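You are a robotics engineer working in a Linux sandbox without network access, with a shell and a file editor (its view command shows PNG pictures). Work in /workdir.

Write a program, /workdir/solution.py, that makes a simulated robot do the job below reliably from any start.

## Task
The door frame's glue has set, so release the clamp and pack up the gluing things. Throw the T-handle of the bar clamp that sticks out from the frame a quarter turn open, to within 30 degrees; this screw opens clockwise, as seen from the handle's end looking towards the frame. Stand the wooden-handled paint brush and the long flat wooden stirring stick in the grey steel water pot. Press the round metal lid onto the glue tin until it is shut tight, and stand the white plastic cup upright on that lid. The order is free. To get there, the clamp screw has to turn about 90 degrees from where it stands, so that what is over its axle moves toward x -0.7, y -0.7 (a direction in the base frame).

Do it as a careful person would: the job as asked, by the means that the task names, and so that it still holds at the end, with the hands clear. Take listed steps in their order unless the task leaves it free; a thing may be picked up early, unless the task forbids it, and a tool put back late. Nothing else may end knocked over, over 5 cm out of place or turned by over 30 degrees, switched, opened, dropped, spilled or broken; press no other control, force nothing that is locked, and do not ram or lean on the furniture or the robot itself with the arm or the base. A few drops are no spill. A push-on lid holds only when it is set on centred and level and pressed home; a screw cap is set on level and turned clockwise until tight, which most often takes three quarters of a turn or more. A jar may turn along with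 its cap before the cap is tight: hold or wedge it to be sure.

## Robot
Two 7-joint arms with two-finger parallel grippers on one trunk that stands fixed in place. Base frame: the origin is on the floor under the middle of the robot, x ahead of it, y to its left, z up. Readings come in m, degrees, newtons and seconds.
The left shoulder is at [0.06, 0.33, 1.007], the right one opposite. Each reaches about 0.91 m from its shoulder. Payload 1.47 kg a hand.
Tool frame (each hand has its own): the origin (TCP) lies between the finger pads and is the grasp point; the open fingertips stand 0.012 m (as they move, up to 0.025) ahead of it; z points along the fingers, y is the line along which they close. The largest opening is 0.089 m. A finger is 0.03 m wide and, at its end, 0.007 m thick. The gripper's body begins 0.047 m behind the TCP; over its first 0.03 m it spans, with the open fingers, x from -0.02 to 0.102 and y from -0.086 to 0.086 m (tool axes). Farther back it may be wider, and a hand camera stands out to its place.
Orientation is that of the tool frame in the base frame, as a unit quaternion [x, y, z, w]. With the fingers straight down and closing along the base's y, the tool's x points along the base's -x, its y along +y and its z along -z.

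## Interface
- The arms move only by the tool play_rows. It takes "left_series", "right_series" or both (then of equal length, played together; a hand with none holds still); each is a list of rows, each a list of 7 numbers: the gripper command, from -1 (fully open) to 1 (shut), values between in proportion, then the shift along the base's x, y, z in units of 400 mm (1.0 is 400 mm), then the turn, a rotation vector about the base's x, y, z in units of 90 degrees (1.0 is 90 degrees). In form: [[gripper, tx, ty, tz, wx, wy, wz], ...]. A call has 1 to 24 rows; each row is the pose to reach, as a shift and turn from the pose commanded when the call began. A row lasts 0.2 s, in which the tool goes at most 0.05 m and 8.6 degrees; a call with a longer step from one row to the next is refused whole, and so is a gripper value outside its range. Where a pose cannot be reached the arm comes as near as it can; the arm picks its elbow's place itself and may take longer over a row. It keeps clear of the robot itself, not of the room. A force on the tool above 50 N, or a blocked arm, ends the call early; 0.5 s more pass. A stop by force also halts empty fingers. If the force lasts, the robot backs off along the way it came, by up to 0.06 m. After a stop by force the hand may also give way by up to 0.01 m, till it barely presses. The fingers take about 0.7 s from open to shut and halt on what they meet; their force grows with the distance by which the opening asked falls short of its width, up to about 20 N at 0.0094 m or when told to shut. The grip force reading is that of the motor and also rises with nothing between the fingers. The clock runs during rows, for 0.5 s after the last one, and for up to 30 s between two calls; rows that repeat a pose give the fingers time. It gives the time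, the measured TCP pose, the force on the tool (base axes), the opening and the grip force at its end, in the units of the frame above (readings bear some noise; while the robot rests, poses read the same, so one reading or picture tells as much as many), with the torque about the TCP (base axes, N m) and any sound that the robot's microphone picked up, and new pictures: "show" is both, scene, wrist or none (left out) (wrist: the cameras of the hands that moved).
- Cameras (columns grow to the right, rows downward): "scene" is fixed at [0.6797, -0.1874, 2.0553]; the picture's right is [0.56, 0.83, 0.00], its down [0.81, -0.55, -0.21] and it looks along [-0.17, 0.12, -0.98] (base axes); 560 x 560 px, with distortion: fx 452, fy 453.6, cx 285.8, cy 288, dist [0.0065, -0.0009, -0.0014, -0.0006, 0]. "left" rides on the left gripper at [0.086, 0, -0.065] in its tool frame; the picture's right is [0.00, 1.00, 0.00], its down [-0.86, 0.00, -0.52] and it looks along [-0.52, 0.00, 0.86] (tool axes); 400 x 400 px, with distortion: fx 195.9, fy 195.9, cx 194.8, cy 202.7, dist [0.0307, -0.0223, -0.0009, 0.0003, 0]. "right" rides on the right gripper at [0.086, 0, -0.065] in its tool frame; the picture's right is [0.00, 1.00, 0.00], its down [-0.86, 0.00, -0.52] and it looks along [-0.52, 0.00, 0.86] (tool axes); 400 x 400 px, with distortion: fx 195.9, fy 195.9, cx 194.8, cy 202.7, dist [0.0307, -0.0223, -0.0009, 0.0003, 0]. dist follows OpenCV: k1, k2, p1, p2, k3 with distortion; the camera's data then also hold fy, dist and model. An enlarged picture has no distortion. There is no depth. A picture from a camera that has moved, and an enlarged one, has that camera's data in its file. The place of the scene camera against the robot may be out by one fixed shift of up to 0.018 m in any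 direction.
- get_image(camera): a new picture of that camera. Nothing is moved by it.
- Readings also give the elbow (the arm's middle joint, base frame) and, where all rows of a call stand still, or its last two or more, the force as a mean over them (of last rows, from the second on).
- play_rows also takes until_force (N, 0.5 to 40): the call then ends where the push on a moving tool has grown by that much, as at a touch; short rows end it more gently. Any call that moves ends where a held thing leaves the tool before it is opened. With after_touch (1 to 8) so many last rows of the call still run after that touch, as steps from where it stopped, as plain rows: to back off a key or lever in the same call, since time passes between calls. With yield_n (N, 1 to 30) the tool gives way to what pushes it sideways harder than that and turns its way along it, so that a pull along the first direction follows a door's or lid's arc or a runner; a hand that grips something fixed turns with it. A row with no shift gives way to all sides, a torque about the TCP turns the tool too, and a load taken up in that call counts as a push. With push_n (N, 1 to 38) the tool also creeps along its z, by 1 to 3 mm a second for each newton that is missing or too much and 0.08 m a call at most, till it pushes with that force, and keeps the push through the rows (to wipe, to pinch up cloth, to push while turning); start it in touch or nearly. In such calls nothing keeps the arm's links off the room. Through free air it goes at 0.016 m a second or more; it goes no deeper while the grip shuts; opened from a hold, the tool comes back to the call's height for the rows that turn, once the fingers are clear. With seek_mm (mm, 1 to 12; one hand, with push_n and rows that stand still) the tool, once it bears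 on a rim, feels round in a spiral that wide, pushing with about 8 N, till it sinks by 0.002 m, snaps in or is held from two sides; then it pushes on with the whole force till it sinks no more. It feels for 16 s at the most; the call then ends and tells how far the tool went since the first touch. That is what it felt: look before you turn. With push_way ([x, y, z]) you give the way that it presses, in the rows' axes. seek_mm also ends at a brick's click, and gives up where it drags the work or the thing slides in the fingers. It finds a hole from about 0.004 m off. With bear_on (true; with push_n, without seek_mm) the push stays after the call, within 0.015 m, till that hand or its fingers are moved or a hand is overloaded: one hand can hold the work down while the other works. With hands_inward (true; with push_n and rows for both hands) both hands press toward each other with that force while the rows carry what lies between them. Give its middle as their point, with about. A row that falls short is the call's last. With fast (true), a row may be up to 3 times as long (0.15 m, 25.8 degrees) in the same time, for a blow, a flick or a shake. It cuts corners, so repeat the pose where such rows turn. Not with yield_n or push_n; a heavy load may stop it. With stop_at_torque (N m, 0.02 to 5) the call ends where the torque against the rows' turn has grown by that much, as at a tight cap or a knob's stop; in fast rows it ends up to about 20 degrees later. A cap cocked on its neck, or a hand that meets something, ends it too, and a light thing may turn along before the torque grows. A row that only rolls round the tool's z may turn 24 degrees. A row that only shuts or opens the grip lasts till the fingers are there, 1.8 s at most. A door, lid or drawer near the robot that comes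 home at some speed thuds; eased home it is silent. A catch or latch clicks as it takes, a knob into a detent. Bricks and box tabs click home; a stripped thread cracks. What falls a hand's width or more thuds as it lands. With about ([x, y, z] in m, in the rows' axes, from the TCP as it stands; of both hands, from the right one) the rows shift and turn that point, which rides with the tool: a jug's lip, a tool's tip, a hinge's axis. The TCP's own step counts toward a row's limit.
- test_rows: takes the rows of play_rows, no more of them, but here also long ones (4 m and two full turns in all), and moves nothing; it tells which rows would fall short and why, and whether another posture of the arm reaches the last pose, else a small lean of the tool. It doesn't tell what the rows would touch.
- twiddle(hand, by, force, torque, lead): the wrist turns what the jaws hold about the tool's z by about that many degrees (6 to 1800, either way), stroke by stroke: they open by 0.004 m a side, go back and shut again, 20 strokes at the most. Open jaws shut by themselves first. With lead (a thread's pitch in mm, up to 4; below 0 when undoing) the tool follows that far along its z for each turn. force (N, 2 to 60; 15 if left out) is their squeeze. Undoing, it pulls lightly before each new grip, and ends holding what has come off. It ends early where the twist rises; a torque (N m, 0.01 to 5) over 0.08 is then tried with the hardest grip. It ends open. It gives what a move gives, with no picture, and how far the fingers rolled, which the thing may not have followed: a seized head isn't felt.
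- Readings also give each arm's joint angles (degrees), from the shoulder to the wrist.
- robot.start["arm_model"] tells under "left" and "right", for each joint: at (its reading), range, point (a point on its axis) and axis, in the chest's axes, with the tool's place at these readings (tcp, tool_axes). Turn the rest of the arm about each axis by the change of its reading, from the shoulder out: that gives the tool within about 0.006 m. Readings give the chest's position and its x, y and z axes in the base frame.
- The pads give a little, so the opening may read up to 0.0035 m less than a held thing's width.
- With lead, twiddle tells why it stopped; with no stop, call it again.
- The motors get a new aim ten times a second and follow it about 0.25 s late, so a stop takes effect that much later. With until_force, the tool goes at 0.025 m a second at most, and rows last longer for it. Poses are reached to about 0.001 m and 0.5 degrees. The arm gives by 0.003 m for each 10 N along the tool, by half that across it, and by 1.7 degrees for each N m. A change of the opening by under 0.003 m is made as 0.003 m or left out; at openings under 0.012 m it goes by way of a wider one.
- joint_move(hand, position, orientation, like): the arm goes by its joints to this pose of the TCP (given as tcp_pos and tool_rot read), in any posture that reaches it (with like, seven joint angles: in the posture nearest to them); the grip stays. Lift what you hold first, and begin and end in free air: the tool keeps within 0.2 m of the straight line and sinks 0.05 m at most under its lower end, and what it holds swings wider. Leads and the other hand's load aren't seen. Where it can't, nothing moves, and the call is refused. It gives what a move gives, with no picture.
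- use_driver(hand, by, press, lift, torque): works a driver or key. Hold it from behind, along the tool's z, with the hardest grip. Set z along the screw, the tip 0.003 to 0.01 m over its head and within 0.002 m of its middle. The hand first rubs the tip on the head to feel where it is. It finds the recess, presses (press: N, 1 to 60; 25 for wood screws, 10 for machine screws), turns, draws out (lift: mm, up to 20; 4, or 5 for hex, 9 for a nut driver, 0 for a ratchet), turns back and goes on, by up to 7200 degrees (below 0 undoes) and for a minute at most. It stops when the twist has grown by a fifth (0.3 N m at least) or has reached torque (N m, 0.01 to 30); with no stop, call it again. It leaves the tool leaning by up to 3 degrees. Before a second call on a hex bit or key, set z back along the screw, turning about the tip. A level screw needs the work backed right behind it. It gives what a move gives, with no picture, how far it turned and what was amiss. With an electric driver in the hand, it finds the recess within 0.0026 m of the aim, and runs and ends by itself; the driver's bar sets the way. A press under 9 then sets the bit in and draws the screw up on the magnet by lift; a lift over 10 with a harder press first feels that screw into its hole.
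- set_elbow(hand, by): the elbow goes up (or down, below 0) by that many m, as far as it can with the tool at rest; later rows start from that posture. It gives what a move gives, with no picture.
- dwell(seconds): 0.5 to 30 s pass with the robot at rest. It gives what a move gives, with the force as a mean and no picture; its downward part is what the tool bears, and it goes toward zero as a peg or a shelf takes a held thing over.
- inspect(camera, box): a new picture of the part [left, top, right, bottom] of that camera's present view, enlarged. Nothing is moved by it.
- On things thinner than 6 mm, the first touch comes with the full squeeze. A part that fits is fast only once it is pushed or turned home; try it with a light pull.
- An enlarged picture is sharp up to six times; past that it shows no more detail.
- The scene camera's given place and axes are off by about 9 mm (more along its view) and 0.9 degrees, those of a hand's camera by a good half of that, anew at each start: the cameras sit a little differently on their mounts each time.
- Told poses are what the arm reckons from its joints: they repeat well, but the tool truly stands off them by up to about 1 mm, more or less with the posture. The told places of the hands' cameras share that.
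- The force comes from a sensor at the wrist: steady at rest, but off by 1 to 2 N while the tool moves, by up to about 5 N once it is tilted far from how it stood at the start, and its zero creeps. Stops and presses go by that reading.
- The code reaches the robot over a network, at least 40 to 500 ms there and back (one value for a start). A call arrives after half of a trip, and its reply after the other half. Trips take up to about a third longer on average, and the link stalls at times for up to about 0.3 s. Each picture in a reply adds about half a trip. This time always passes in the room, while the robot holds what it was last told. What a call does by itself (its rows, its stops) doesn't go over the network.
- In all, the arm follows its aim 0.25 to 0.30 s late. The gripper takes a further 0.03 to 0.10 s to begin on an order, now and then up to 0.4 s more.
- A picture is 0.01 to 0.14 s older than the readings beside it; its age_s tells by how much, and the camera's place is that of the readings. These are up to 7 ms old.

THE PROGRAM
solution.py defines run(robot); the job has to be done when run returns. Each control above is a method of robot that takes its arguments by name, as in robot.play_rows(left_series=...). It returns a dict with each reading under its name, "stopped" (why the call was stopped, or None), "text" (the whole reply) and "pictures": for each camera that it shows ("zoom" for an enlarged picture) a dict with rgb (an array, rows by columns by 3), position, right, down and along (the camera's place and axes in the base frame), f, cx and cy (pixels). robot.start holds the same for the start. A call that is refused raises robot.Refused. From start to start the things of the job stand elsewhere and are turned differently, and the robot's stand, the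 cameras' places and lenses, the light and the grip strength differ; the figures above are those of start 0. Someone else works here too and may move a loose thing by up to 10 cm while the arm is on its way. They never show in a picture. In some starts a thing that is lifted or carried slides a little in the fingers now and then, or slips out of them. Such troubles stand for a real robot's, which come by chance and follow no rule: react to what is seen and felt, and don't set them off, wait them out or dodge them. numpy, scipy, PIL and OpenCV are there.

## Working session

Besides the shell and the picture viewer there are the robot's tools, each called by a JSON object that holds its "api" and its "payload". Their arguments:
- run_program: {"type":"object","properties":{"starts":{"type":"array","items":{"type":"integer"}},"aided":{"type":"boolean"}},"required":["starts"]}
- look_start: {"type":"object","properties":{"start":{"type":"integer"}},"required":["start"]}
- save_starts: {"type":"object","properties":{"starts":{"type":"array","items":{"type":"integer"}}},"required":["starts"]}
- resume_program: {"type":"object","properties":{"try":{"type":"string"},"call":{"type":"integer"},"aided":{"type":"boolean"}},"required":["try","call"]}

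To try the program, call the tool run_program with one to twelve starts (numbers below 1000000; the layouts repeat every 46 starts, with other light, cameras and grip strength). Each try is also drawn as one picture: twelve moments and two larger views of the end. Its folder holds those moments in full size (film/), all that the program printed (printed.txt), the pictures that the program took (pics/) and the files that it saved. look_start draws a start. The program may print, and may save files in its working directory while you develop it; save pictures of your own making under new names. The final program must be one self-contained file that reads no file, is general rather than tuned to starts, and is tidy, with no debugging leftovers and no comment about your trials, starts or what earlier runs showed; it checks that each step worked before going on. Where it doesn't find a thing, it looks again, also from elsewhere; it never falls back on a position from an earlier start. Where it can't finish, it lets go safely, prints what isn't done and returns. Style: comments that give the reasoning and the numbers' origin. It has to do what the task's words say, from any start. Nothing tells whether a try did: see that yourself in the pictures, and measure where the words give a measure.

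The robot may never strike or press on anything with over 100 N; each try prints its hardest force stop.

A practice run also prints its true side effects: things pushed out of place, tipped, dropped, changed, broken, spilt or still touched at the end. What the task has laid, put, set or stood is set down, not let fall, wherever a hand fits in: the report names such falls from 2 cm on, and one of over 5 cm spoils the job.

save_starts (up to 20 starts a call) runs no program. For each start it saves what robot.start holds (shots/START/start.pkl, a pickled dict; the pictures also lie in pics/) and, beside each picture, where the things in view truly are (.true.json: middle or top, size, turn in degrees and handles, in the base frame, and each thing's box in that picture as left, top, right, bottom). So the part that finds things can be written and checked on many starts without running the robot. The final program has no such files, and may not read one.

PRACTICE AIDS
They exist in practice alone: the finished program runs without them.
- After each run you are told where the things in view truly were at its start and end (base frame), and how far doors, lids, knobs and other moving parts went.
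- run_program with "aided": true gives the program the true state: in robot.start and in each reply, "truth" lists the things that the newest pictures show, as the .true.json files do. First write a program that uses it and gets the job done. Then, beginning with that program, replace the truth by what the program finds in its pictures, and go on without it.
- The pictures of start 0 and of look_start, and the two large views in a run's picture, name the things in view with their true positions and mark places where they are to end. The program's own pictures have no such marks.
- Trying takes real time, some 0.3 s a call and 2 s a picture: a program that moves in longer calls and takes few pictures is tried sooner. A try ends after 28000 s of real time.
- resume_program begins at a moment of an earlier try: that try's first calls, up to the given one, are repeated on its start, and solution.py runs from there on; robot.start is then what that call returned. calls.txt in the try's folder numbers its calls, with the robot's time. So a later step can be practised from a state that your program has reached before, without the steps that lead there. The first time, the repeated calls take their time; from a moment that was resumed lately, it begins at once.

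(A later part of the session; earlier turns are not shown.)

```bash
cd /workdir && cat src/d2_eyes.py; cat dev/build.py dev/spy.py dev/eyes_truth.py dev/fake.py dev/all.sh dev/lib.py dev/data.py dev/show.py
```

```text
# ---------------------------------------------------------------------- looking for the things

THICKNESS = {"tin": TIN_TOP - BENCH, "lid": LID_THICK, "cup": CUP_HEIGHT, "pot": POT_TOP - BENCH,
             "brush": 0.017, "stick": 0.008}
# How far a camera may sit off its told mount: shifts (m) and turns (radians) in its own axes.
MOUNT_SPREADS = {"scene": np.array([0.015, 0.015, 0.02, 0.012, 0.012, 0.012]),
                 "left": np.array([0.004, 0.004, 0.005, 0.007, 0.007, 0.007]),
                 "right": np.array([0.004, 0.004, 0.005, 0.007, 0.007, 0.007])}


def bench_solids(frame):
    """The bench and the door frame on it, from the stile's outer corner and the way that it runs."""
    def block(along, outward, top):
        centre = frame.place + np.mean(along) * frame.along + np.mean(outward) * frame.across
        return Solid(centre, top, 0.0, frame.azimuth, (np.ptp(along) / 2, np.ptp(outward) / 2))
    return {"bench": block((-1.0, 2.0), (-1.5, BENCH_MARGIN), BENCH),
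            "stile": block((0.0, 2.0), (-STILE_WIDTH, 0.0), FRAME),
            "rail": block((0.12, 0.27), (-1.0, -STILE_WIDTH), FRAME),
            "clamp": block((0.18, 0.23), (0.0, 0.35), 0.86),
            "wall": block((-2.0, 2.0), (1.5, 2.0), 2.5), "shelf": block((-2.0, -1.2), (-2.0, 2.0), 2.5)}


class Eyes:
    """Where the things were last seen, and what has been learnt about the cameras.

    Looks are taken with an arm's hand camera, or with the scene camera where no arm is given.
    """

    def __init__(self, robot):
        self.robot, self.things = robot, {}
        self.mounts = {camera: np.zeros(6) for camera in MOUNT_SPREADS}
        self.sightings = []

    def picture(self, arm=None):
        camera, balls = "scene", NO_LOAD
        if arm:
            camera, balls = arm.side, np.vstack([finger_balls(arm.width), HAND_BALLS[:6]])
            balls = np.column_stack([apply(arm.pose, balls[:, :3]), balls[:, 3]])
        return Picture(camera, self.robot.get_image(camera=camera)["pictures"][camera], self.mounts[camera], balls)

    def enlarge(self, picture, place, extent):
        """A new picture of the part around the place, if that is much smaller than the whole."""
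        corners = picture.project(place + 1.2 * extent * np.array([flat(azimuth) for azimuth in range(0, 360, 45)]))
        half = max(np.ptp(corners, axis=0).max() / 2, picture.size / 12)      # sharp up to six times
        if half > picture.size / 2.6:
            return picture
        middle = corners.mean(0).clip(half, picture.size - half)
        reply = self.robot.inspect(camera=picture.camera, box=[int(each) for each in (*middle - half, *middle + half)])
        return Picture(picture.camera, reply["pictures"]["zoom"], self.mounts[picture.camera], picture.balls)

    def confirm(self, name, picture, guesses):
        """Fit the guesses and note the best that is surely the thing; a coarse picture is enlarged."""
        shape = SHAPES[name]
        if shape.symmetry == 180:
            guesses = guesses + [replace(guess, azimuth=guess.azimuth + 180) for guess in guesses]
        fits = sorted((picture.fit_lying(shape, guess) for guess in guesses), key=lambda fit: -fit[1])
        for thing, score in fits[:3]:
            if score > 0.6 * shape.sure and (score < shape.sure or picture.pixel_at(thing.place) > 0.0013):
                thing, score = self.enlarge(picture, thing.place, shape.extent).fit_lying(shape, thing)
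            if score >= shape.sure:
                self.things[name] = thing
                sight = (thing.place - picture.eye) @ picture.pose[:3, :3]
                self.sightings.append((name, picture.camera, picture.told, sight, thing.place[2]))
                return True
        return False

    def region(self, name):
        """The middle and the reach of where a thing can be; all are near the frame's corner."""
        if name == "frame":
            return np.array([0.45, 0.0, FRAME]), 0.65
        frame = self.things["frame"]
        if name == "handle":
            return at_height(frame.place + 0.2 * frame.along + 0.42 * frame.across, AXLE), 0.1
        return at_height(frame.place - 0.17 * frame.along - 0.3 * frame.across, BENCH), 0.45

    def support(self, places, name):
        """The height of what a thing with its middle at these places would rest on."""
        solids = [solid for part, solid in bench_solids(self.things["frame"]).items() if part in ("bench", "stile", "rail")]
        if name in ("lid", "cup") and "tin" in self.things:
            solids.append(Solid(self.things["tin"].place, TIN_TOP if name == "lid" else LID_SHUT, TIN_RADIUS))
        return np.max([solid.top * (solid.distance(places * [1, 1, 0]) == 0) for solid in solids], 0)

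    def find(self, name, picture):
        """Search all of the picture where the thing can be, on whatever it may rest."""
        shape, (centre, reach) = SHAPES[name], self.region(name)
        if name == "frame":
            return self.confirm(name, picture, picture.search(shape, centre, reach, np.arange(0, 360, 2), 2))
        if name == "handle":
            azimuths = self.things["frame"].azimuth - 90 + np.array([-2, 0, 2])
            return self.confirm(name, picture, picture.search(shape, centre, reach, azimuths, 3))
        grid, guesses = level_grid(centre, np.arange(-reach, reach, 0.02)), []
        supports = self.support(grid, name)
        for height in np.unique(supports[supports > 0]):
            low, high = grid[supports == height].min(0), grid[supports == height].max(0)
            guesses += picture.search(shape, at_height((low + high) / 2, height + THICKNESS[name]),
                                      (high - low).max() / 2 + 0.02, np.arange(0, shape.symmetry or 1, 3),
                                      4 if height == BENCH else 2, lambda places: self.support(places, name) == height)
        return self.confirm(name, picture, guesses)

    def follow(self, name, picture, reach=0.13):
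        """Search near where the thing was, at the same height; someone may have moved it by 0.1."""
        last, shape = self.things[name], SHAPES[name]
        azimuths = last.azimuth + (np.arange(-45, 46, 3) if shape.symmetry else np.zeros(1))
        return self.confirm(name, picture, [last] + picture.search(shape, last.place, reach, azimuths, 3))

    def look(self, arm, name):
        """The thing as the hand's camera sees it now, or else the scene camera."""
        if not (self.follow(name, self.picture(arm)) or self.follow(name, self.picture())):
            raise Trouble(f"the {name} is not where it was")
        return self.things[name]

    def calibrate(self):
        """Work out how the cameras really sit, from things that were seen from several sides.

        The mounts are set so that all lines of sight to one thing meet at its known height.
        """
        sightings = [each for each in self.sightings if not SHAPES[each[0]].symmetry]
        names, spreads = sorted({each[0] for each in sightings}), np.concatenate(list(MOUNT_SPREADS.values()))

        def mounts(values):
            return dict(zip(MOUNT_SPREADS, (values[:len(spreads)] * spreads).reshape(-1, 6)))

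        def misses(values):
            result, twists = [values[:len(spreads)]], mounts(values)
            places = dict(zip(names, values[len(spreads):].reshape(-1, 2)))
            for name, camera, told, sight, height in sightings:
                eye, point = apply(told @ twist(twists[camera]), np.array([np.zeros(3), sight]))
                result.append((onto(eye, point, height) - self.things[name].place)[:2] / 0.0005 - places[name])
            return np.concatenate(result)
        values = np.zeros(len(spreads) + 2 * len(names))
        for loss in ("soft_l1", "cauchy"):      # the last ignores a thing that was moved meanwhile
            values = least_squares(misses, values, loss=loss, f_scale=2.0).x
        self.mounts = mounts(values)

    def bar_angle(self, arm):
        """How far the T-handle has turned from level, as both the hand's and the scene camera see it."""
        handle, shape, angles = self.things["handle"], SHAPES["handle"], np.arange(-40, 140, 6)
        freedom = np.diag([0.003, 0.003, 0.001, 0.03, 0.0, 0.0])
        fits = [[picture.fit(shape, handle.pose @ pose(np.zeros(3), turn([angle, 0, 0])), freedom, 0.01) for angle in angles]
                for picture in (self.picture(arm), self.enlarge(self.picture(), handle.place, 0.11))]
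        scores = np.sum([[score for _, score in each] for each in fits], 0)
        if scores.max() < 1.6 * shape.sure:
            raise Trouble("the clamp's handle cannot be made out")
        placed = fits[0][scores.argmax()][0]
        self.things["handle"] = replace(handle, place=at_height(placed[:3, 3], AXLE))
        return float(angles[scores.argmax()])

    def in_hand(self, arm, name, held):
        """A held rod's pose in the hand, where it may have slid or pivoted about the finger pads.

        The camera sees its face, so its distance and its pitch show in how wide it looks.
        """
        picture, face = self.picture(arm), pose(THICKNESS[name] / 2 * UP, np.eye(3))
        shape = replace(SHAPES[name], pieces=SHAPES[name].pieces.copy())
        shape.pieces[:, 6] = EITHER     # the room behind it is now lighter, now darker
        pads = (np.linalg.inv(held @ face) @ [0, 0, 0.012, 1])[:3] * [1, 0, 0]
        turns = np.array([[0, 0.05, 0], [0, 0, 0.02]])
        freedom = np.vstack([np.diag([0.004, 0.001, 0.002, 0.0, 0.0, 0.0])[:3], np.hstack([np.cross(pads, turns), turns])])
        fits = [picture.fit(shape, arm.pose @ held @ face @ twist(pitch * freedom[3]), freedom, 0.004)
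                for pitch in (0, -1.5, 1.5, -3, 3)]
        placed, score = max(fits, key=lambda fit: fit[1])
        self.dbg = [round(f[1], 2) for f in fits]
        return np.linalg.inv(arm.pose) @ placed @ np.linalg.inv(face) if score > 0.5 else held

    def leaning(self, name, picture, length):
        """Whether a rod of that length stands in the pot; notes the way that it leans if so.

        Each way to lean on the rim is tried: the rod's upper part has to show there as a strip
        of wood with something else on both of its sides.
        """
        pot = self.things["pot"]
        picture = self.enlarge(picture, pot.place + 0.08 * UP, 0.14)
        styles = np.array(list(product(range(0, 360, 5), range(3, 31, 3))))
        axes = np.array([hand_pose(pot.place, azimuth, 180 - lean)[:3, 2] for azimuth, lean in styles])[:, None]
        rims = pot.place + 0.026 * np.array([flat(azimuth) for azimuth in styles[:, 0]])[:, None]
        points = rims + axes * (length - THICKNESS["pot"] - np.linspace(0.02, 0.08, 9))[:, None]
        aside = 0.025 * unit(np.cross(axes, picture.eye - points))
        strip = np.minimum(*(strength(WOOD, picture.tones_at(points) - picture.tones_at(points + side)) for side in (aside, -aside)))
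        scores = np.nan_to_num(strip).clip(0, 1).mean(1)
        self.dbg = scores.max(), styles[scores.argmax()]
        if scores.max() > 0.5:
            self.things[name] = Thing(rims[scores.argmax(), 0], float(styles[scores.argmax(), 0]))
        return scores.max() > 0.5

    def clutter(self, picture, known):
        """Solids for whatever else lies on the bench and is not hidden by the known solids.

        Wooden tools are lighter than the bench and at least as warm; a tape measure is blue.
        """
        cell, cells = 0.004, 140
        centre = self.region("pot")[0] + 0.03 * UP
        places, tones = level_grid(centre, np.arange(-cells, cells + 1) * cell), picture.plan(centre, cells, cell)
        free = (self.support(places, "pot") == BENCH) & np.isfinite(tones[..., 0])
        for height, solid in product(np.arange(BENCH, 1.11, 0.03), known):
            if height < solid.top + 0.02:
                free &= solid.distance(onto(picture.eye, places, height) * [1, 1, 0]) > 0.015
        step = tones - np.median(tones[free], 0)
        warmth, solids = step[..., 1] + step[..., 2], []
        for odd, thinnest, radius in (((step[..., 0] > 0.35) & (warmth > 0.0), 5, 0.005), (warmth < -0.6, 2, 0.03)):
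            odd = cv2.morphologyEx((odd & free).astype(np.uint8), cv2.MORPH_OPEN, np.ones((thinnest, thinnest)))
            for outline in cv2.findContours(odd, cv2.RETR_EXTERNAL, cv2.CHAIN_APPROX_SIMPLE)[0]:
                (x, y), sides, azimuth = cv2.minAreaRect(outline)
                solids.append(Solid(places[round(y), round(x)], BENCH + 0.065, radius, azimuth, cell * np.array(sides) / 2))
        return solids
import sys,glob
# usage: build.py [extra dev files...]  -> solution.py
parts=sorted(glob.glob('/workdir/src/*.py'))
only=[a[1:] for a in sys.argv[1:] if a.startswith('+')]
if only: parts=[p for p in parts if p.split('/')[-1][0] in only[0]]
parts+=[a for a in sys.argv[1:] if not a.startswith('+')]
open('/workdir/solution.py','w').write(''.join(open(p).read() for p in parts))

class Spy:
    """dev only: logs what the truth says after each call"""
    def __init__(s,robot):
        s._r=robot; s.start=robot.start; s.Refused=robot.Refused; s.last={}; s.rel={}; s.n=0; s.tool=None; s.w=0.089
    def __getattr__(s,name):
        f=getattr(s._r,name)
        def call(**kw):
            s.n+=1
            try: r=f(**kw)
            except s.Refused as e:
                print('  #%d %s REFUSED %s'%(s.n,name,str(e)[:200])); raise
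            if 'right_tcp_pos' in r:
                s.tool=pose(np.array(r['right_tcp_pos']),Rotation.from_quat(r['right_tool_rot']).as_matrix()); s.w=r['right_gripper_width']; s.gf=r['right_grip_force']
            if name in('play_rows','joint_move','test_rows','dwell'):
                ex=[l[:170] for l in r['text'].split('\n') if not l.startswith(('left_','right_','chest','time','every row','truth')) and 'joints allow' not in l and 'changed by as much' not in l]
                if ex: print('  #%d %s'%(s.n,name),ex)
            for t in r.get('truth',[]) if s.tool is not None else []:
                n=t['name']; c=np.array(t['centre'],float); rel=s.tool[:3,:3].T@(c-s.tool[:3,3])
                if n in s.last and n not in('clamp screw','clamp jaw'):
                    d=np.linalg.norm(c-s.last[n][0]); dr=np.linalg.norm(rel-s.last[n][1])
                    if d>0.003 and dr>0.003 and s.last[n][2]>=s.n-4 or d>0.003 and s.gf<3 and dr>0.003:
                        print('  #%d(%d) %s MOVED'%(s.n,s.last[n][2],name),n,s.last[n][0],'->',c,'rel',s.last[n][1].round(3),'->',rel.round(3),'tilt',t.get('tilt'),'yaw',t.get('yaw'),'w',s.w)
                s.last[n]=(c,rel,s.n)
            return r
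        return call
_run=run
def run(robot): _run(Spy(robot))

import pickle
np.set_printoptions(suppress=True,precision=4,linewidth=170)
NAMES={'paint brush':'brush','stirring stick':'stick','brush water pot':'pot','glue tin':'tin','tin lid':'lid','glue cup':'cup','clamp screw':'handle'}
def thing_from(t):
    n=NAMES.get(t['name'])
    if n=='handle':
        ax=unit(np.array(t['axis'],float)); return Thing(np.array(t['pivot'])-0.043*ax,bearing(ax))
    return Thing(at_height(t['centre'],t['foot_top_z'][1]),t['yaw'] if n in('brush','stick') else 0.0)
class Eyes:
    def __init__(s,robot):
        s.robot=robot; s.things={}; s.clutter=[]; s.n=0; s.raw={}
    def shot(s,cam,tag,arm=None):
        r=s.robot.get_image(camera=cam); s.n+=1
        for t in r['truth']: s.raw[t['name']]=t
        if r['pictures']: pickle.dump(dict(pic=r['pictures'][cam],truth=r['truth'],all=dict(s.raw),cam=cam,tag=tag,tool=None if arm is None else arm.pose,width=None if arm is None else arm.width),open('L%03d_%s_%s.pkl'%(s.n,cam,tag),'wb'))
        return {t['name']:t for t in r['truth']}
    def survey(s):
        tr=s.shot('scene','survey')
        for k,t in tr.items():
            if k in NAMES: s.things[NAMES[k]]=thing_from(t)
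            if k=='tape measure': s.clutter=[Solid(np.array(t['centre']),0.87,0.04)]
        if 'frame' not in s.things:
            c=pickle.load(open('L%03d_scene_survey.pkl'%s.n,'rb'))['pic'] if s.n else None
            for k,t in (tr.items() if s.n else ()):
                if k in NAMES:
                    d=s.things[NAMES[k]].place-c['position']; u=c['cx']+c['f']*(d@c['right'])/(d@c['along']); v=c['cy']+c['f']*(d@c['down'])/(d@c['along'])
                    h=int(c['f']*(0.19 if NAMES[k] in('stick','brush') else 0.12)/(d@c['along'])); u=np.clip(u,h,560-h); v=np.clip(v,h,560-h)
                    z=s.robot.inspect(camera='scene',box=[int(u-h),int(v-h),int(u+h),int(v+h)])['pictures']['zoom']
                    pickle.dump(dict(pic=z,all=dict(s.raw),cam='scene',tag=NAMES[k]),open('Z_%s.pkl'%NAMES[k],'wb'))
            h=s.things['handle']; s.things['frame']=Thing(at_height(h.place+0.418*h.along-0.203*h.across,FRAME),h.azimuth+90)
    def look(s,arm,name):
        tr=s.shot(arm.side,name,arm)
        t=[t for k,t in tr.items() if NAMES.get(k)==name]
        if not t:
            print('  NOT IN HAND VIEW',name); t=[t for k,t in s.shot('scene',name).items() if NAMES.get(k)==name]
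        if not t: raise Trouble('cannot see '+name)
        old=s.things[name]; new=s.things[name]=thing_from(t[0])
        if apart(old.place,new.place)>0.0015 or abs(old.place[2]-new.place[2])>0.0015: print('  look',name,old.place,'->',new.place,new.azimuth,'tilt',t[0].get('tilt'))
        return new
    def take_in(s,arm): s.shot(arm.side,'cal',arm)
    def bar_angle(s,arm):
        a=s.shot(arm.side,'bar',arm)['clamp screw']['now']; print('  bar',a); return a
    def in_hand(s,arm,name,held):
        tr=s.shot(arm.side,'held_'+name,arm); s.shot('scene','held_'+name,arm)
        t=[t for k,t in tr.items() if NAMES.get(k)==name]
        if t:
            t=t[0]; print('  held',name,'expected',(arm.pose@held)[:3,3],'true',t['centre'],'tilt',t['tilt'],'yaw',t['yaw'],'z',t['foot_top_z'],'w',arm.width)
        return held
"""Kinematic stand-in for the robot: checks the planning on all layouts offline."""
import sys,time,io,contextlib; sys.path.insert(0,'/workdir/dev'); from common import load
exec(''.join(open(f'/workdir/src/{n}.py').read() for n in ('a_head','b_plan','c_arm','e_job'))+open('/workdir/dev/eyes_truth.py').read())
class Eyes(Eyes):
    def shot(s,cam,tag,arm=None): return s.robot.tr
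    def survey(s):
        if not s.things: super().survey()
    def look(s,arm,name):
        if name=='lid' and s.things['lid'].place[2]>0.94 and apart(s.things['lid'].place,s.things['tin'].place)<0.01: s.things['lid']=Thing(at_height(s.things['tin'].place,0.943))
        return s.things[name]
    def bar_angle(s,arm):
        s.k=getattr(s,'k',0)+1; return 0 if s.k==1 else 90
    def in_hand(s,arm,name,held): return held
    def take_in(s,arm): pass
class FArm(Arm):
    def play(s,poses,**kw):
        s.parked=False
        for T in poses:
            q,m=s.chain.solve(s.posture[None],T[None],3,0.02); s.posture=q[0]
            if m[0]>0.003 or s.chain.leeway(q[0])<0: raise Trouble('fake: short %.3f %s'%(m[0],q[0].round()))
        s.pose=s.aim=poses[-1]; s.text='snap'; return False
    def can_go(s,g): return True
    def grip(s,o):
        s.opening=o; s.width={0.0:s.robot.expect,CUP_GRIP:0.075}.get(o,o)
    def swing(s,q,goal):
        s.robot.swing+=np.abs(q-s.posture).max(); s.posture=q; s.pose=s.aim=s.chain.forward(q)[0] if goal is None else goal; s.parked=False
Arm=FArm
class FJob(Job):
    def recover(s): raise
    def land(s,arm,goal,slack,force=2):
        arm.move(goal); return 0.0
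    def begin(s,ways,*a,**k):
        w=super().begin(ways,*a,**k)
        s.log.append('%s:%.1f%s'%(w.arm.side[0],w.cost,str(tuple(round(float(x),2) if abs(x)<1 else int(x) for x in np.atleast_1d(w.note))).replace(' ','') if w.note is not None else '')); return w
    def pick_rod(s,name):
        s.robot.expect=0.025 if name=='brush' else 0.02; s.log.append(name); return super().pick_rod(name)
    def drag(s,name,*a):
        if name!='lid': s.log.append('DRAG-'+name)
        return super().drag(name,*a)
if __name__=='__main__':
  for s in [int(a) for a in sys.argv[1:]] or range(46):
    st,tr=load(s)
    class R: start=st; expect=0.007; swing=0
    R.tr=tr; j=FJob(R); j.log=[]; t=time.time()
    try:
        with contextlib.redirect_stdout(io.StringIO()): j.work()
        res='ok'
    except Trouble as e: res='FAIL '+str(e)
    print(s,res,'%.0fs'%(time.time()-t),int(R.swing),' '.join(j.log),flush=True)
export OMP_NUM_THREADS=1 OPENBLAS_NUM_THREADS=1
(python3 dev/fake.py $(seq 0 2 45) > /tmp/f0.txt &  python3 dev/fake.py $(seq 1 2 45) > /tmp/f1.txt; wait); sort -n /tmp/f0.txt /tmp/f1.txt | sed 's/0\.0\([,)]\)/0\1/g; s/r://g; s/,)/)/g' > /tmp/fall.txt
import sys,time; sys.path.insert(0,'/workdir/dev')
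from data import *
exec(''.join(open(f'/workdir/src/{n}.py').read() for n in ('a_head','b_plan','c_arm','d1_see','d2_eyes')))
np.set_printoptions(suppress=True,precision=3,linewidth=170)
def true_things(tr):
    out={}
    for k,t in tr.items():
        n=NAMES.get(k)
        if n=='handle':
            c,u,v,h=frame_truth(tr); out['handle']=Thing(at_height(h,AXLE),bearing(-v)); out['frame']=Thing(c,bearing(u))
        elif n: out[n]=Thing(top(t),t['yaw'] if n in('brush','stick') else 0.0)
    return out
def hand_balls(tool,width):
    b=np.vstack([finger_balls(width),HAND_BALLS[:6]]); return np.column_stack([apply(tool,b[:,:3]),b[:,3]])
def pic_of(d):
    b=hand_balls(d['tool'],d['width']) if d.get('tool') is not None and d['cam']!='scene' else NO_LOAD
    return Picture(d['cam'],d['pic'],np.zeros(6),b)
import sys,glob,os; sys.path.insert(0,'/workdir/dev')
from common import *
NAMES={'paint brush':'brush','stirring stick':'stick','brush water pot':'pot','glue tin':'tin','tin lid':'lid','glue cup':'cup','clamp screw':'handle'}
INV={v:k for k,v in NAMES.items()}
def P(f): return pickle.load(open(f,'rb'))
def G(p): return sorted(glob.glob('/workdir/runs/'+p))
def top(t): return np.array([t['centre'][0],t['centre'][1],t['foot_top_z'][1]])
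def frame_truth(tr):
    t=tr['clamp screw']; ax=np.array(t['axis'],float); ax/=np.linalg.norm(ax); h=np.array(t['pivot'])-.0365*ax
    u=np.cross([0,0,1],ax); c=h+.4115*ax-.197*u; c[2]=.843
    return c,u,-ax,h
import sys,glob; sys.path.insert(0,'/workdir/dev')
from common import *
fs=[f for a in sys.argv[3:] for f in sorted(glob.glob('/workdir/runs/'+a))]
ims=[]
for f in fs:
    im=pickle.load(open(f,'rb'))['pic']['rgb'] if f.endswith('pkl') else cv2.imread(f)[:,:,::-1]
    n=int(sys.argv[2]); im=cv2.resize(im,(n,n),interpolation=cv2.INTER_AREA).copy(); cv2.putText(im,f.split('_start')[1][:-4],(3,12),0,0.4,(255,255,0)); ims.append(im)
sheet(ims,int(sys.argv[1]),'/workdir/viz/a.png')
```

View /workdir/start0/pics/000_scene.png

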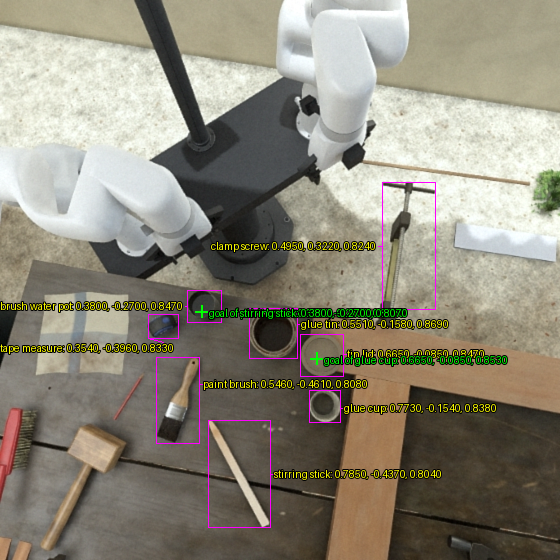

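```bash
cd /workdir && grep -h "before/after" runs/01[67]*/printed.txt; grep -h "^press" runs/017*/printed.txt | grep True | cut -c1-100; echo; cut -c1-210 runs/017_start7/printed.txt | grep -v "^press" | head -90
```

```text
before/after 0.000200000000000089 -0.0008999999999999009
before/after 0.000500000000000056 -0.0007999999999999119
before/after 0.0012000000000000899 -0.0016999999999999238
before/after -9.999999999998899e-05 -0.0012999999999999678
before/after -9.999999999998899e-05 -0.0013999999999999568
before/after 0.00010000000000010001 -0.0012999999999999678
before/after -0.00029999999999996696 -0.0012999999999999678
before/after 1.1102230246251565e-16 -0.0013999999999999568
press [-2.9  3.8 26.7] [-0.7  0.1 -2.6] True
press [-1.4  0.7 20.8] [ 0.4 -0.3 -2.2] True
press [-0.6 -0.4 14.1] [ 0.7 -0.5 -2.9] True
press [-2.9  2.  27.3] [-0.7 -0.2 -1.7] True
press [-2.3 -1.  20.8] [ 0.  -0.1 -1.8] True
press [-3.   1.9 25.4] [-0.1  0.5 -1.6] True
press [-4.  -0.5 22.8] [-0.1 -0.7 -2. ] True
press [-3.3 -1.4 17.5] [-0.5 -0.4 -1.6] True

  bar -0.0
  bar 90.0
done handle
  look lid [ 0.6198 -0.0178  0.85  ] -> [ 0.618 -0.016  0.85 ] 0.0 tilt 0
  #88(87) play_rows MOVED tin lid [ 0.476 -0.24   0.941] -> [ 0.502 -0.266  0.94 ] rel [-0.01  -0.001  0.029] -> [-0.005  0.001  0.029] tilt 0 yaw 50.0 w 0.0195
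  look lid [ 0.5062 -0.2702  0.945 ] -> [ 0.502 -0.266  0.943] 0.0 tilt 0
  #103 play_rows ['heard: snap']
before/after 1.1102230246251565e-16 -0.0013999999999999568
done lid
done cup
drag stick 9.0 [(np.float64(1.7411992304921697), array([-0.0866,  0.05  ,  0.    ])), (np.float64(2.975996141545486), array([-0.1,  0. ,  0. ])), (8.953439656672957, array([-0.05,  0.  ,  0.  ])), (8.9722323351
  #130(129) play_rows MOVED stirring stick [ 0.922 -0.458  0.804] -> [ 0.904 -0.411  0.804] rel [-0.024 -0.001  0.139] -> [-0.043 -0.046  0.044] tilt 0 yaw 57.0 w 0.0195
  #130(130) play_rows MOVED packing block [ 0.998 -0.648  0.82 ] -> [ 0.94  -0.898  0.82 ] rel [0.035 0.191 0.098] -> [-0.005  0.441  0.055] tilt 0 yaw 51.0 w 0.0195
  #131(130) get_image MOVED packing block [ 0.94  -0.898  0.82 ] -> [ 0.998 -0.648  0.82 ] rel [-0.005  0.441  0.055] -> [0.035 0.191 0.098] tilt 0 yaw 72.0 w 0.0195
  #131(131) get_image MOVED packing block [ 0.998 -0.648  0.82 ] -> [ 0.94  -0.898  0.82 ] rel [0.035 0.191 0.098] -> [-0.005  0.441  0.055] tilt 0 yaw 51.0 w 0.0195
  look stick [ 0.922 -0.458  0.808] -> [ 0.904 -0.411  0.808] 57.0 tilt 0
  #132(131) play_rows MOVED packing block [ 0.94  -0.898  0.82 ] -> [ 0.998 -0.648  0.82 ] rel [-0.005  0.441  0.055] -> [0.04  0.189 0.183] tilt 0 yaw 72.0 w 0.0195
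  #141(140) play_rows MOVED stirring stick [ 0.904 -0.411  0.804] -> [ 0.867 -0.388  0.809] rel [-0.01   0.     0.036] -> [0.021 0.042 0.056] tilt 61 yaw 46.0 w 0.0195
  look stick [ 0.8174 -0.361   0.808 ] -> [ 0.867 -0.388  0.826] 46.0 tilt 61
brush grasp (1, -0.035, 15) 1.81
brush: the fingers missed the brush
brush grasp (1, -0.035, 15) 1.88
brush: the fingers missed the brush
brush grasp (1, -0.035, 15) 1.88
brush: the fingers missed the brush
stick grasp (1, -0.07, 45) 1.35
stick: the fingers missed the stick
stick grasp (1, -0.07, 45) 1.35
stick: the fingers missed the stick
stick grasp (1, -0.07, 45) 1.35
stick: the fingers missed the stick
```

```bash
cd /workdir && cat dev/t_cal.py dev/t_rest.py dev/t_scene.py; grep -h "look" runs/01[67]*/printed.txt | cut -c1-150 | grep -v " lid " | head -30; ls runs/017_start5 | tr '\n' ' '
```

```text
from lib import *
from multiprocessing import Pool
class NoZoom(Eyes):
    def enlarge(s,p,*a): return p
    def pic(s,d):
        b=hand_balls(d['tool'],d['width']) if d.get('tool') is not None and d['cam']!='scene' else NO_LOAD
        return Picture(d['cam'],d['pic'],s.mounts[d['cam']],b)
def calibrated(run):
    E=NoZoom(None); d=P(G(run+'/L001*')[0]); p=E.pic(d); miss=[]
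    for n in ('frame','handle','tin','lid','cup','pot','brush','stick'):
        if not E.find(n,p): miss.append(n)
    E.sightings=[]
    for n in ('tin','lid','cup','pot'):
        if not E.follow(n,E.pic(P(G(run+'/Z_%s.pkl'%n)[0])),.02): miss.append('Z'+n)
    for f in G(run+'/L*cal.pkl'):
        p=E.pic(P(f))
        for n in ('tin','lid','cup','pot'): E.follow(n,p,.06)
    E.calibrate()
    return E,miss,d
def one(run):
    E,miss,d=calibrated(run); out=[]; T=true_things(d['all']); ns=len(E.sightings)
    p=E.pic(d); E.find('frame',p); e=E.things['frame'].place-T['frame'].place
    line='%s miss %s n %d right %s scene %s frame %.1f %.1f az %.2f'%(run[9:],miss,ns,(E.mounts['right']*1000).round(1),(E.mounts['scene']*1000).round(0),1000*e@T['frame'].along,1000*e@T['frame'].across,wrap(E.things['frame'].azimuth-T['frame'].azimuth))
    for f in G(run+'/[LZ]*.pkl'):
        d=P(f); n=d['tag']
        if n not in SHAPES or d['cam']=='scene' and 'Z_' not in f: continue
        T=true_things(d['all']); E.things[n]=replace(T[n],place=T[n].place+[.01,.01,0]); p=E.pic(d)
        ok=E.follow(n,p); th=E.things[n]; e=(th.place-T[n].place)*1000
        out.append((n,d['cam'],f.split('_start')[1][:7],ok,p.fit_lying(SHAPES[n],th)[1],e@T[n].along,e@T[n].across,wrap(th.azimuth-T[n].azimuth)))
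    return line,out
if __name__=='__main__':
    R=Pool(2).map(one,[f.split('/')[-1] for f in G('017_start*')])
    for l,_ in R: print(l)
    R=sum((o for _,o in R),[])
    for key in sorted({r[:2] for r in R}):
        r=[x for x in R if x[:2]==key]; A=np.array([x[3:] for x in r if x[3]],float)
        print(*key,len(r),'score',np.percentile(A[:,1],[0,10,50]).round(2),'mean',A[:,2:].mean(0).round(1),'sd',A[:,2:].std(0).round(1),'max',np.abs(A[:,2:]).max(0).round(1),[x[2] for x in r if not x[3]])
from t_cal import *
class A: pass
def one(run):
    E=NoZoom(None); E.mounts,_=P('/tmp/cal_%s.pkl'%run)
    svs=G(run+'/L*survey.pkl'); sv=P(svs[0]); E.things=true_things(sv['all']); out=[run[9:]]
    for f,sc in zip(G(run+'/L*bar.pkl'),(P(run and G(run+'/Z_handle.pkl')[0]),P(svs[-1]))):
        d=P(f); E.picture=lambda arm=None:E.pic(d if arm else sc); E.things=true_things(sv['all']); h=E.things['handle'].place
        try: a=E.bar_angle(1)
        except Trouble as e: a=str(e)
        out.append('bar %s true %.0f %s'%(a,d['all']['clamp screw']['now'],((E.things['handle'].place-h)*1000).round(0)))
    for s in (svs[0],svs[-1]):
        d=P(s); E.things=true_things(d['all'])
        for n,L in (('brush',.222),('stick',.302)):
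            t=d['all'][INV[n]]; pot=E.things['pot'].place; E.leaning(n,E.pic(d),L)
            out.append('%s %.2f %s'%(n[0],E.dbg[0],E.dbg[1] if E.dbg[0]>.4 else '')+(' T(%.0f,%.0f)'%(bearing(np.array(t['centre'])-pot)%360,t['tilt']) if t['centre'][2]>.85 else ''))
    E.things=true_things(sv['all']); p=E.pic(sv); B=bench_solids(E.things['frame']); known=[B[k] for k in('stile','rail')]
    for n,t in E.things.items():
        if n in('brush','stick'): known.append(Solid(t.place,t.place[2],0,t.azimuth,(.11,.026) if n=='brush' else (.151,.01)))
        elif n in THICKNESS: known.append(Solid(t.place,t.place[2],{'tin':.059,'lid':.055,'cup':.038,'pot':.036}[n]))
    im=sv['pic']['rgb'].copy()
    for s in E.clutter(p,known):
        c=[at_height(s.centre,.83)+flat(s.azimuth)*a*(s.halves[0]+s.radius)+flat(s.azimuth+90)*b*(s.halves[1]+s.radius) for a,b in((1,1),(1,-1),(-1,-1),(-1,1))]
        cv2.polylines(im,[p.project(np.array(c)).astype(np.int32)],True,(0,255,0),1)
    return ' | '.join(out),im
if __name__=='__main__':
    R=Pool(2).map(one,[f.split('/')[-1] for f in G('017_start*')])
    for l,_ in R: print(l)
    sheet([i for _,i in R],4,'/workdir/viz/a.png',.8)
from lib import *
from multiprocessing import Pool
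names=sys.argv[1].split(',')
def one(src):
    if isinstance(src,int):
        st,tr=load(src); data=st['pictures']['scene']
        vis={NAMES.get(t['name']) for t in json.load(open(f'/workdir/shots/{src}/pics/000_scene.true.json'))['things']}|{'frame'}
    else:
        d=P(src); tr=d['all']; data=d['pic']; vis=set(names); src=src.split('_start')[1][:7]
    if 'clamp screw' not in tr: return src,{}
    T=true_things(tr); p=Picture('scene',data,np.zeros(6)); F=T['frame']; out={}
    for n in names:
        if n not in vis or n not in T: continue
        sh=SHAPES[n]; t0=time.time()
        if n=='frame': cs=p.search(sh,np.array([.45,-.1,FRAME]),.6,np.arange(0,360,2),4)
        elif n=='handle': cs=p.search(sh,at_height(F.place+.203*F.along+.418*F.across,AXLE),.1,F.azimuth-90+np.arange(-2,3,2),4)
        else: cs=p.search(sh,at_height(F.place-.17*F.along-.3*F.across,T[n].place[2]),.45,np.arange(0,sh.symmetry or 1,3),8)
        dt=time.time()-t0; res=[]
        for c in cs:
            th,s=max((p.fit_lying(sh,replace(c,azimuth=c.azimuth+f),2*sh.cell) for f in ((0,180) if sh.symmetry==180 else (0,))),key=lambda x:x[1])
            res.append((apart(th.place,T[n].place)<.05,s,wrap(th.azimuth-T[n].azimuth)))
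        k=next((i for i,r in enumerate(res) if r[0]),-1)
        out[n]=(k,res[k][1] if k>=0 else 0,max([r[1] for r in res if not r[0]],default=0),res[k][2],dt)
    return src,out
if __name__=='__main__':
    R=Pool(2).map(one,list(range(60))+G('01[67]_start*/L001*'))
    for n in names:
        r=[(s,*o[n]) for s,o in R if n in o]; A=np.array([x[1:] for x in r])
        ok=A[:,0]>=0
        print(n,len(r),'ranks',np.bincount(A[:,0].astype(int)+1),'true score pct',np.percentile(A[ok,1],[0,5,50]),'false',np.percentile(A[:,2],[50,95,100]),'az',np.abs(A[ok,3]).max().round(1),'t %.2f'%A[:,4].mean())
        print('    ',[(x[0],x[1],round(float(x[2]),2),round(float(x[3]),2)) for x in r if x[1]!=0 or x[2]<x[3]+.05 or abs(x[4])>5])
  look stick [ 0.8353 -0.315   0.808 ] -> [ 0.841 -0.313  0.808] 112.0 tilt 0
  look stick [ 0.791 -0.313  0.808] -> [ 0.797 -0.325  0.808] 121.0 tilt 0
  look brush [ 0.2    -0.7966  0.817 ] -> [ 0.2   -0.793  0.817] 90.0 tilt 0
  look stick [ 0.6511 -0.68    0.808 ] -> [ 0.654 -0.68   0.808] 82.0 tilt 0
  look stick [ 0.922 -0.458  0.808] -> [ 0.904 -0.411  0.808] 57.0 tilt 0
  look stick [ 0.8174 -0.361   0.808 ] -> [ 0.867 -0.388  0.826] 46.0 tilt 61
L001_scene_survey.pkl L002_right_cal.pkl L003_right_cal.pkl L004_right_cal.pkl L005_right_handle.pkl L006_right_handle.pkl L007_right_bar.pkl L008_right_bar.pkl L009_right_lid.pkl L010_right_lid.pkl L011_right_lid.pkl L012_right_lid.pkl L013_right_lid.pkl L014_right_lid.pkl L015_right_lid.pkl L016_right_lid.pkl L017_right_lid.pkl L018_right_lid.pkl L019_right_lid.pkl L020_right_cup.pkl L021_right_cup.pkl L022_right_cup.pkl L023_right_stick.pkl L024_right_stick.pkl L025_right_stick.pkl L026_right_brush.pkl L027_right_brush.pkl L028_scene_survey.pkl L029_right_brush.pkl L030_right_brush.pkl L031_right_held_brush.pkl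 L032_scene_held_brush.pkl L033_right_held_brush.pkl L034_scene_held_brush.pkl L035_right_stick.pkl L036_right_stick.pkl L037_scene_survey.pkl L038_right_stick.pkl L039_right_stick.pkl L040_right_held_stick.pkl L041_scene_held_stick.pkl L042_scene_survey.pkl L043_right_stick.pkl L044_right_stick.pkl L045_right_held_stick.pkl L046_scene_held_stick.pkl L047_right_held_stick.pkl L048_scene_held_stick.pkl L049_scene_survey.pkl Z_brush.pkl Z_cup.pkl Z_handle.pkl Z_lid.pkl Z_pot.pkl Z_stick.pkl Z_tin.pkl calls.txt film film.png pics printed.txt solution.py 
```

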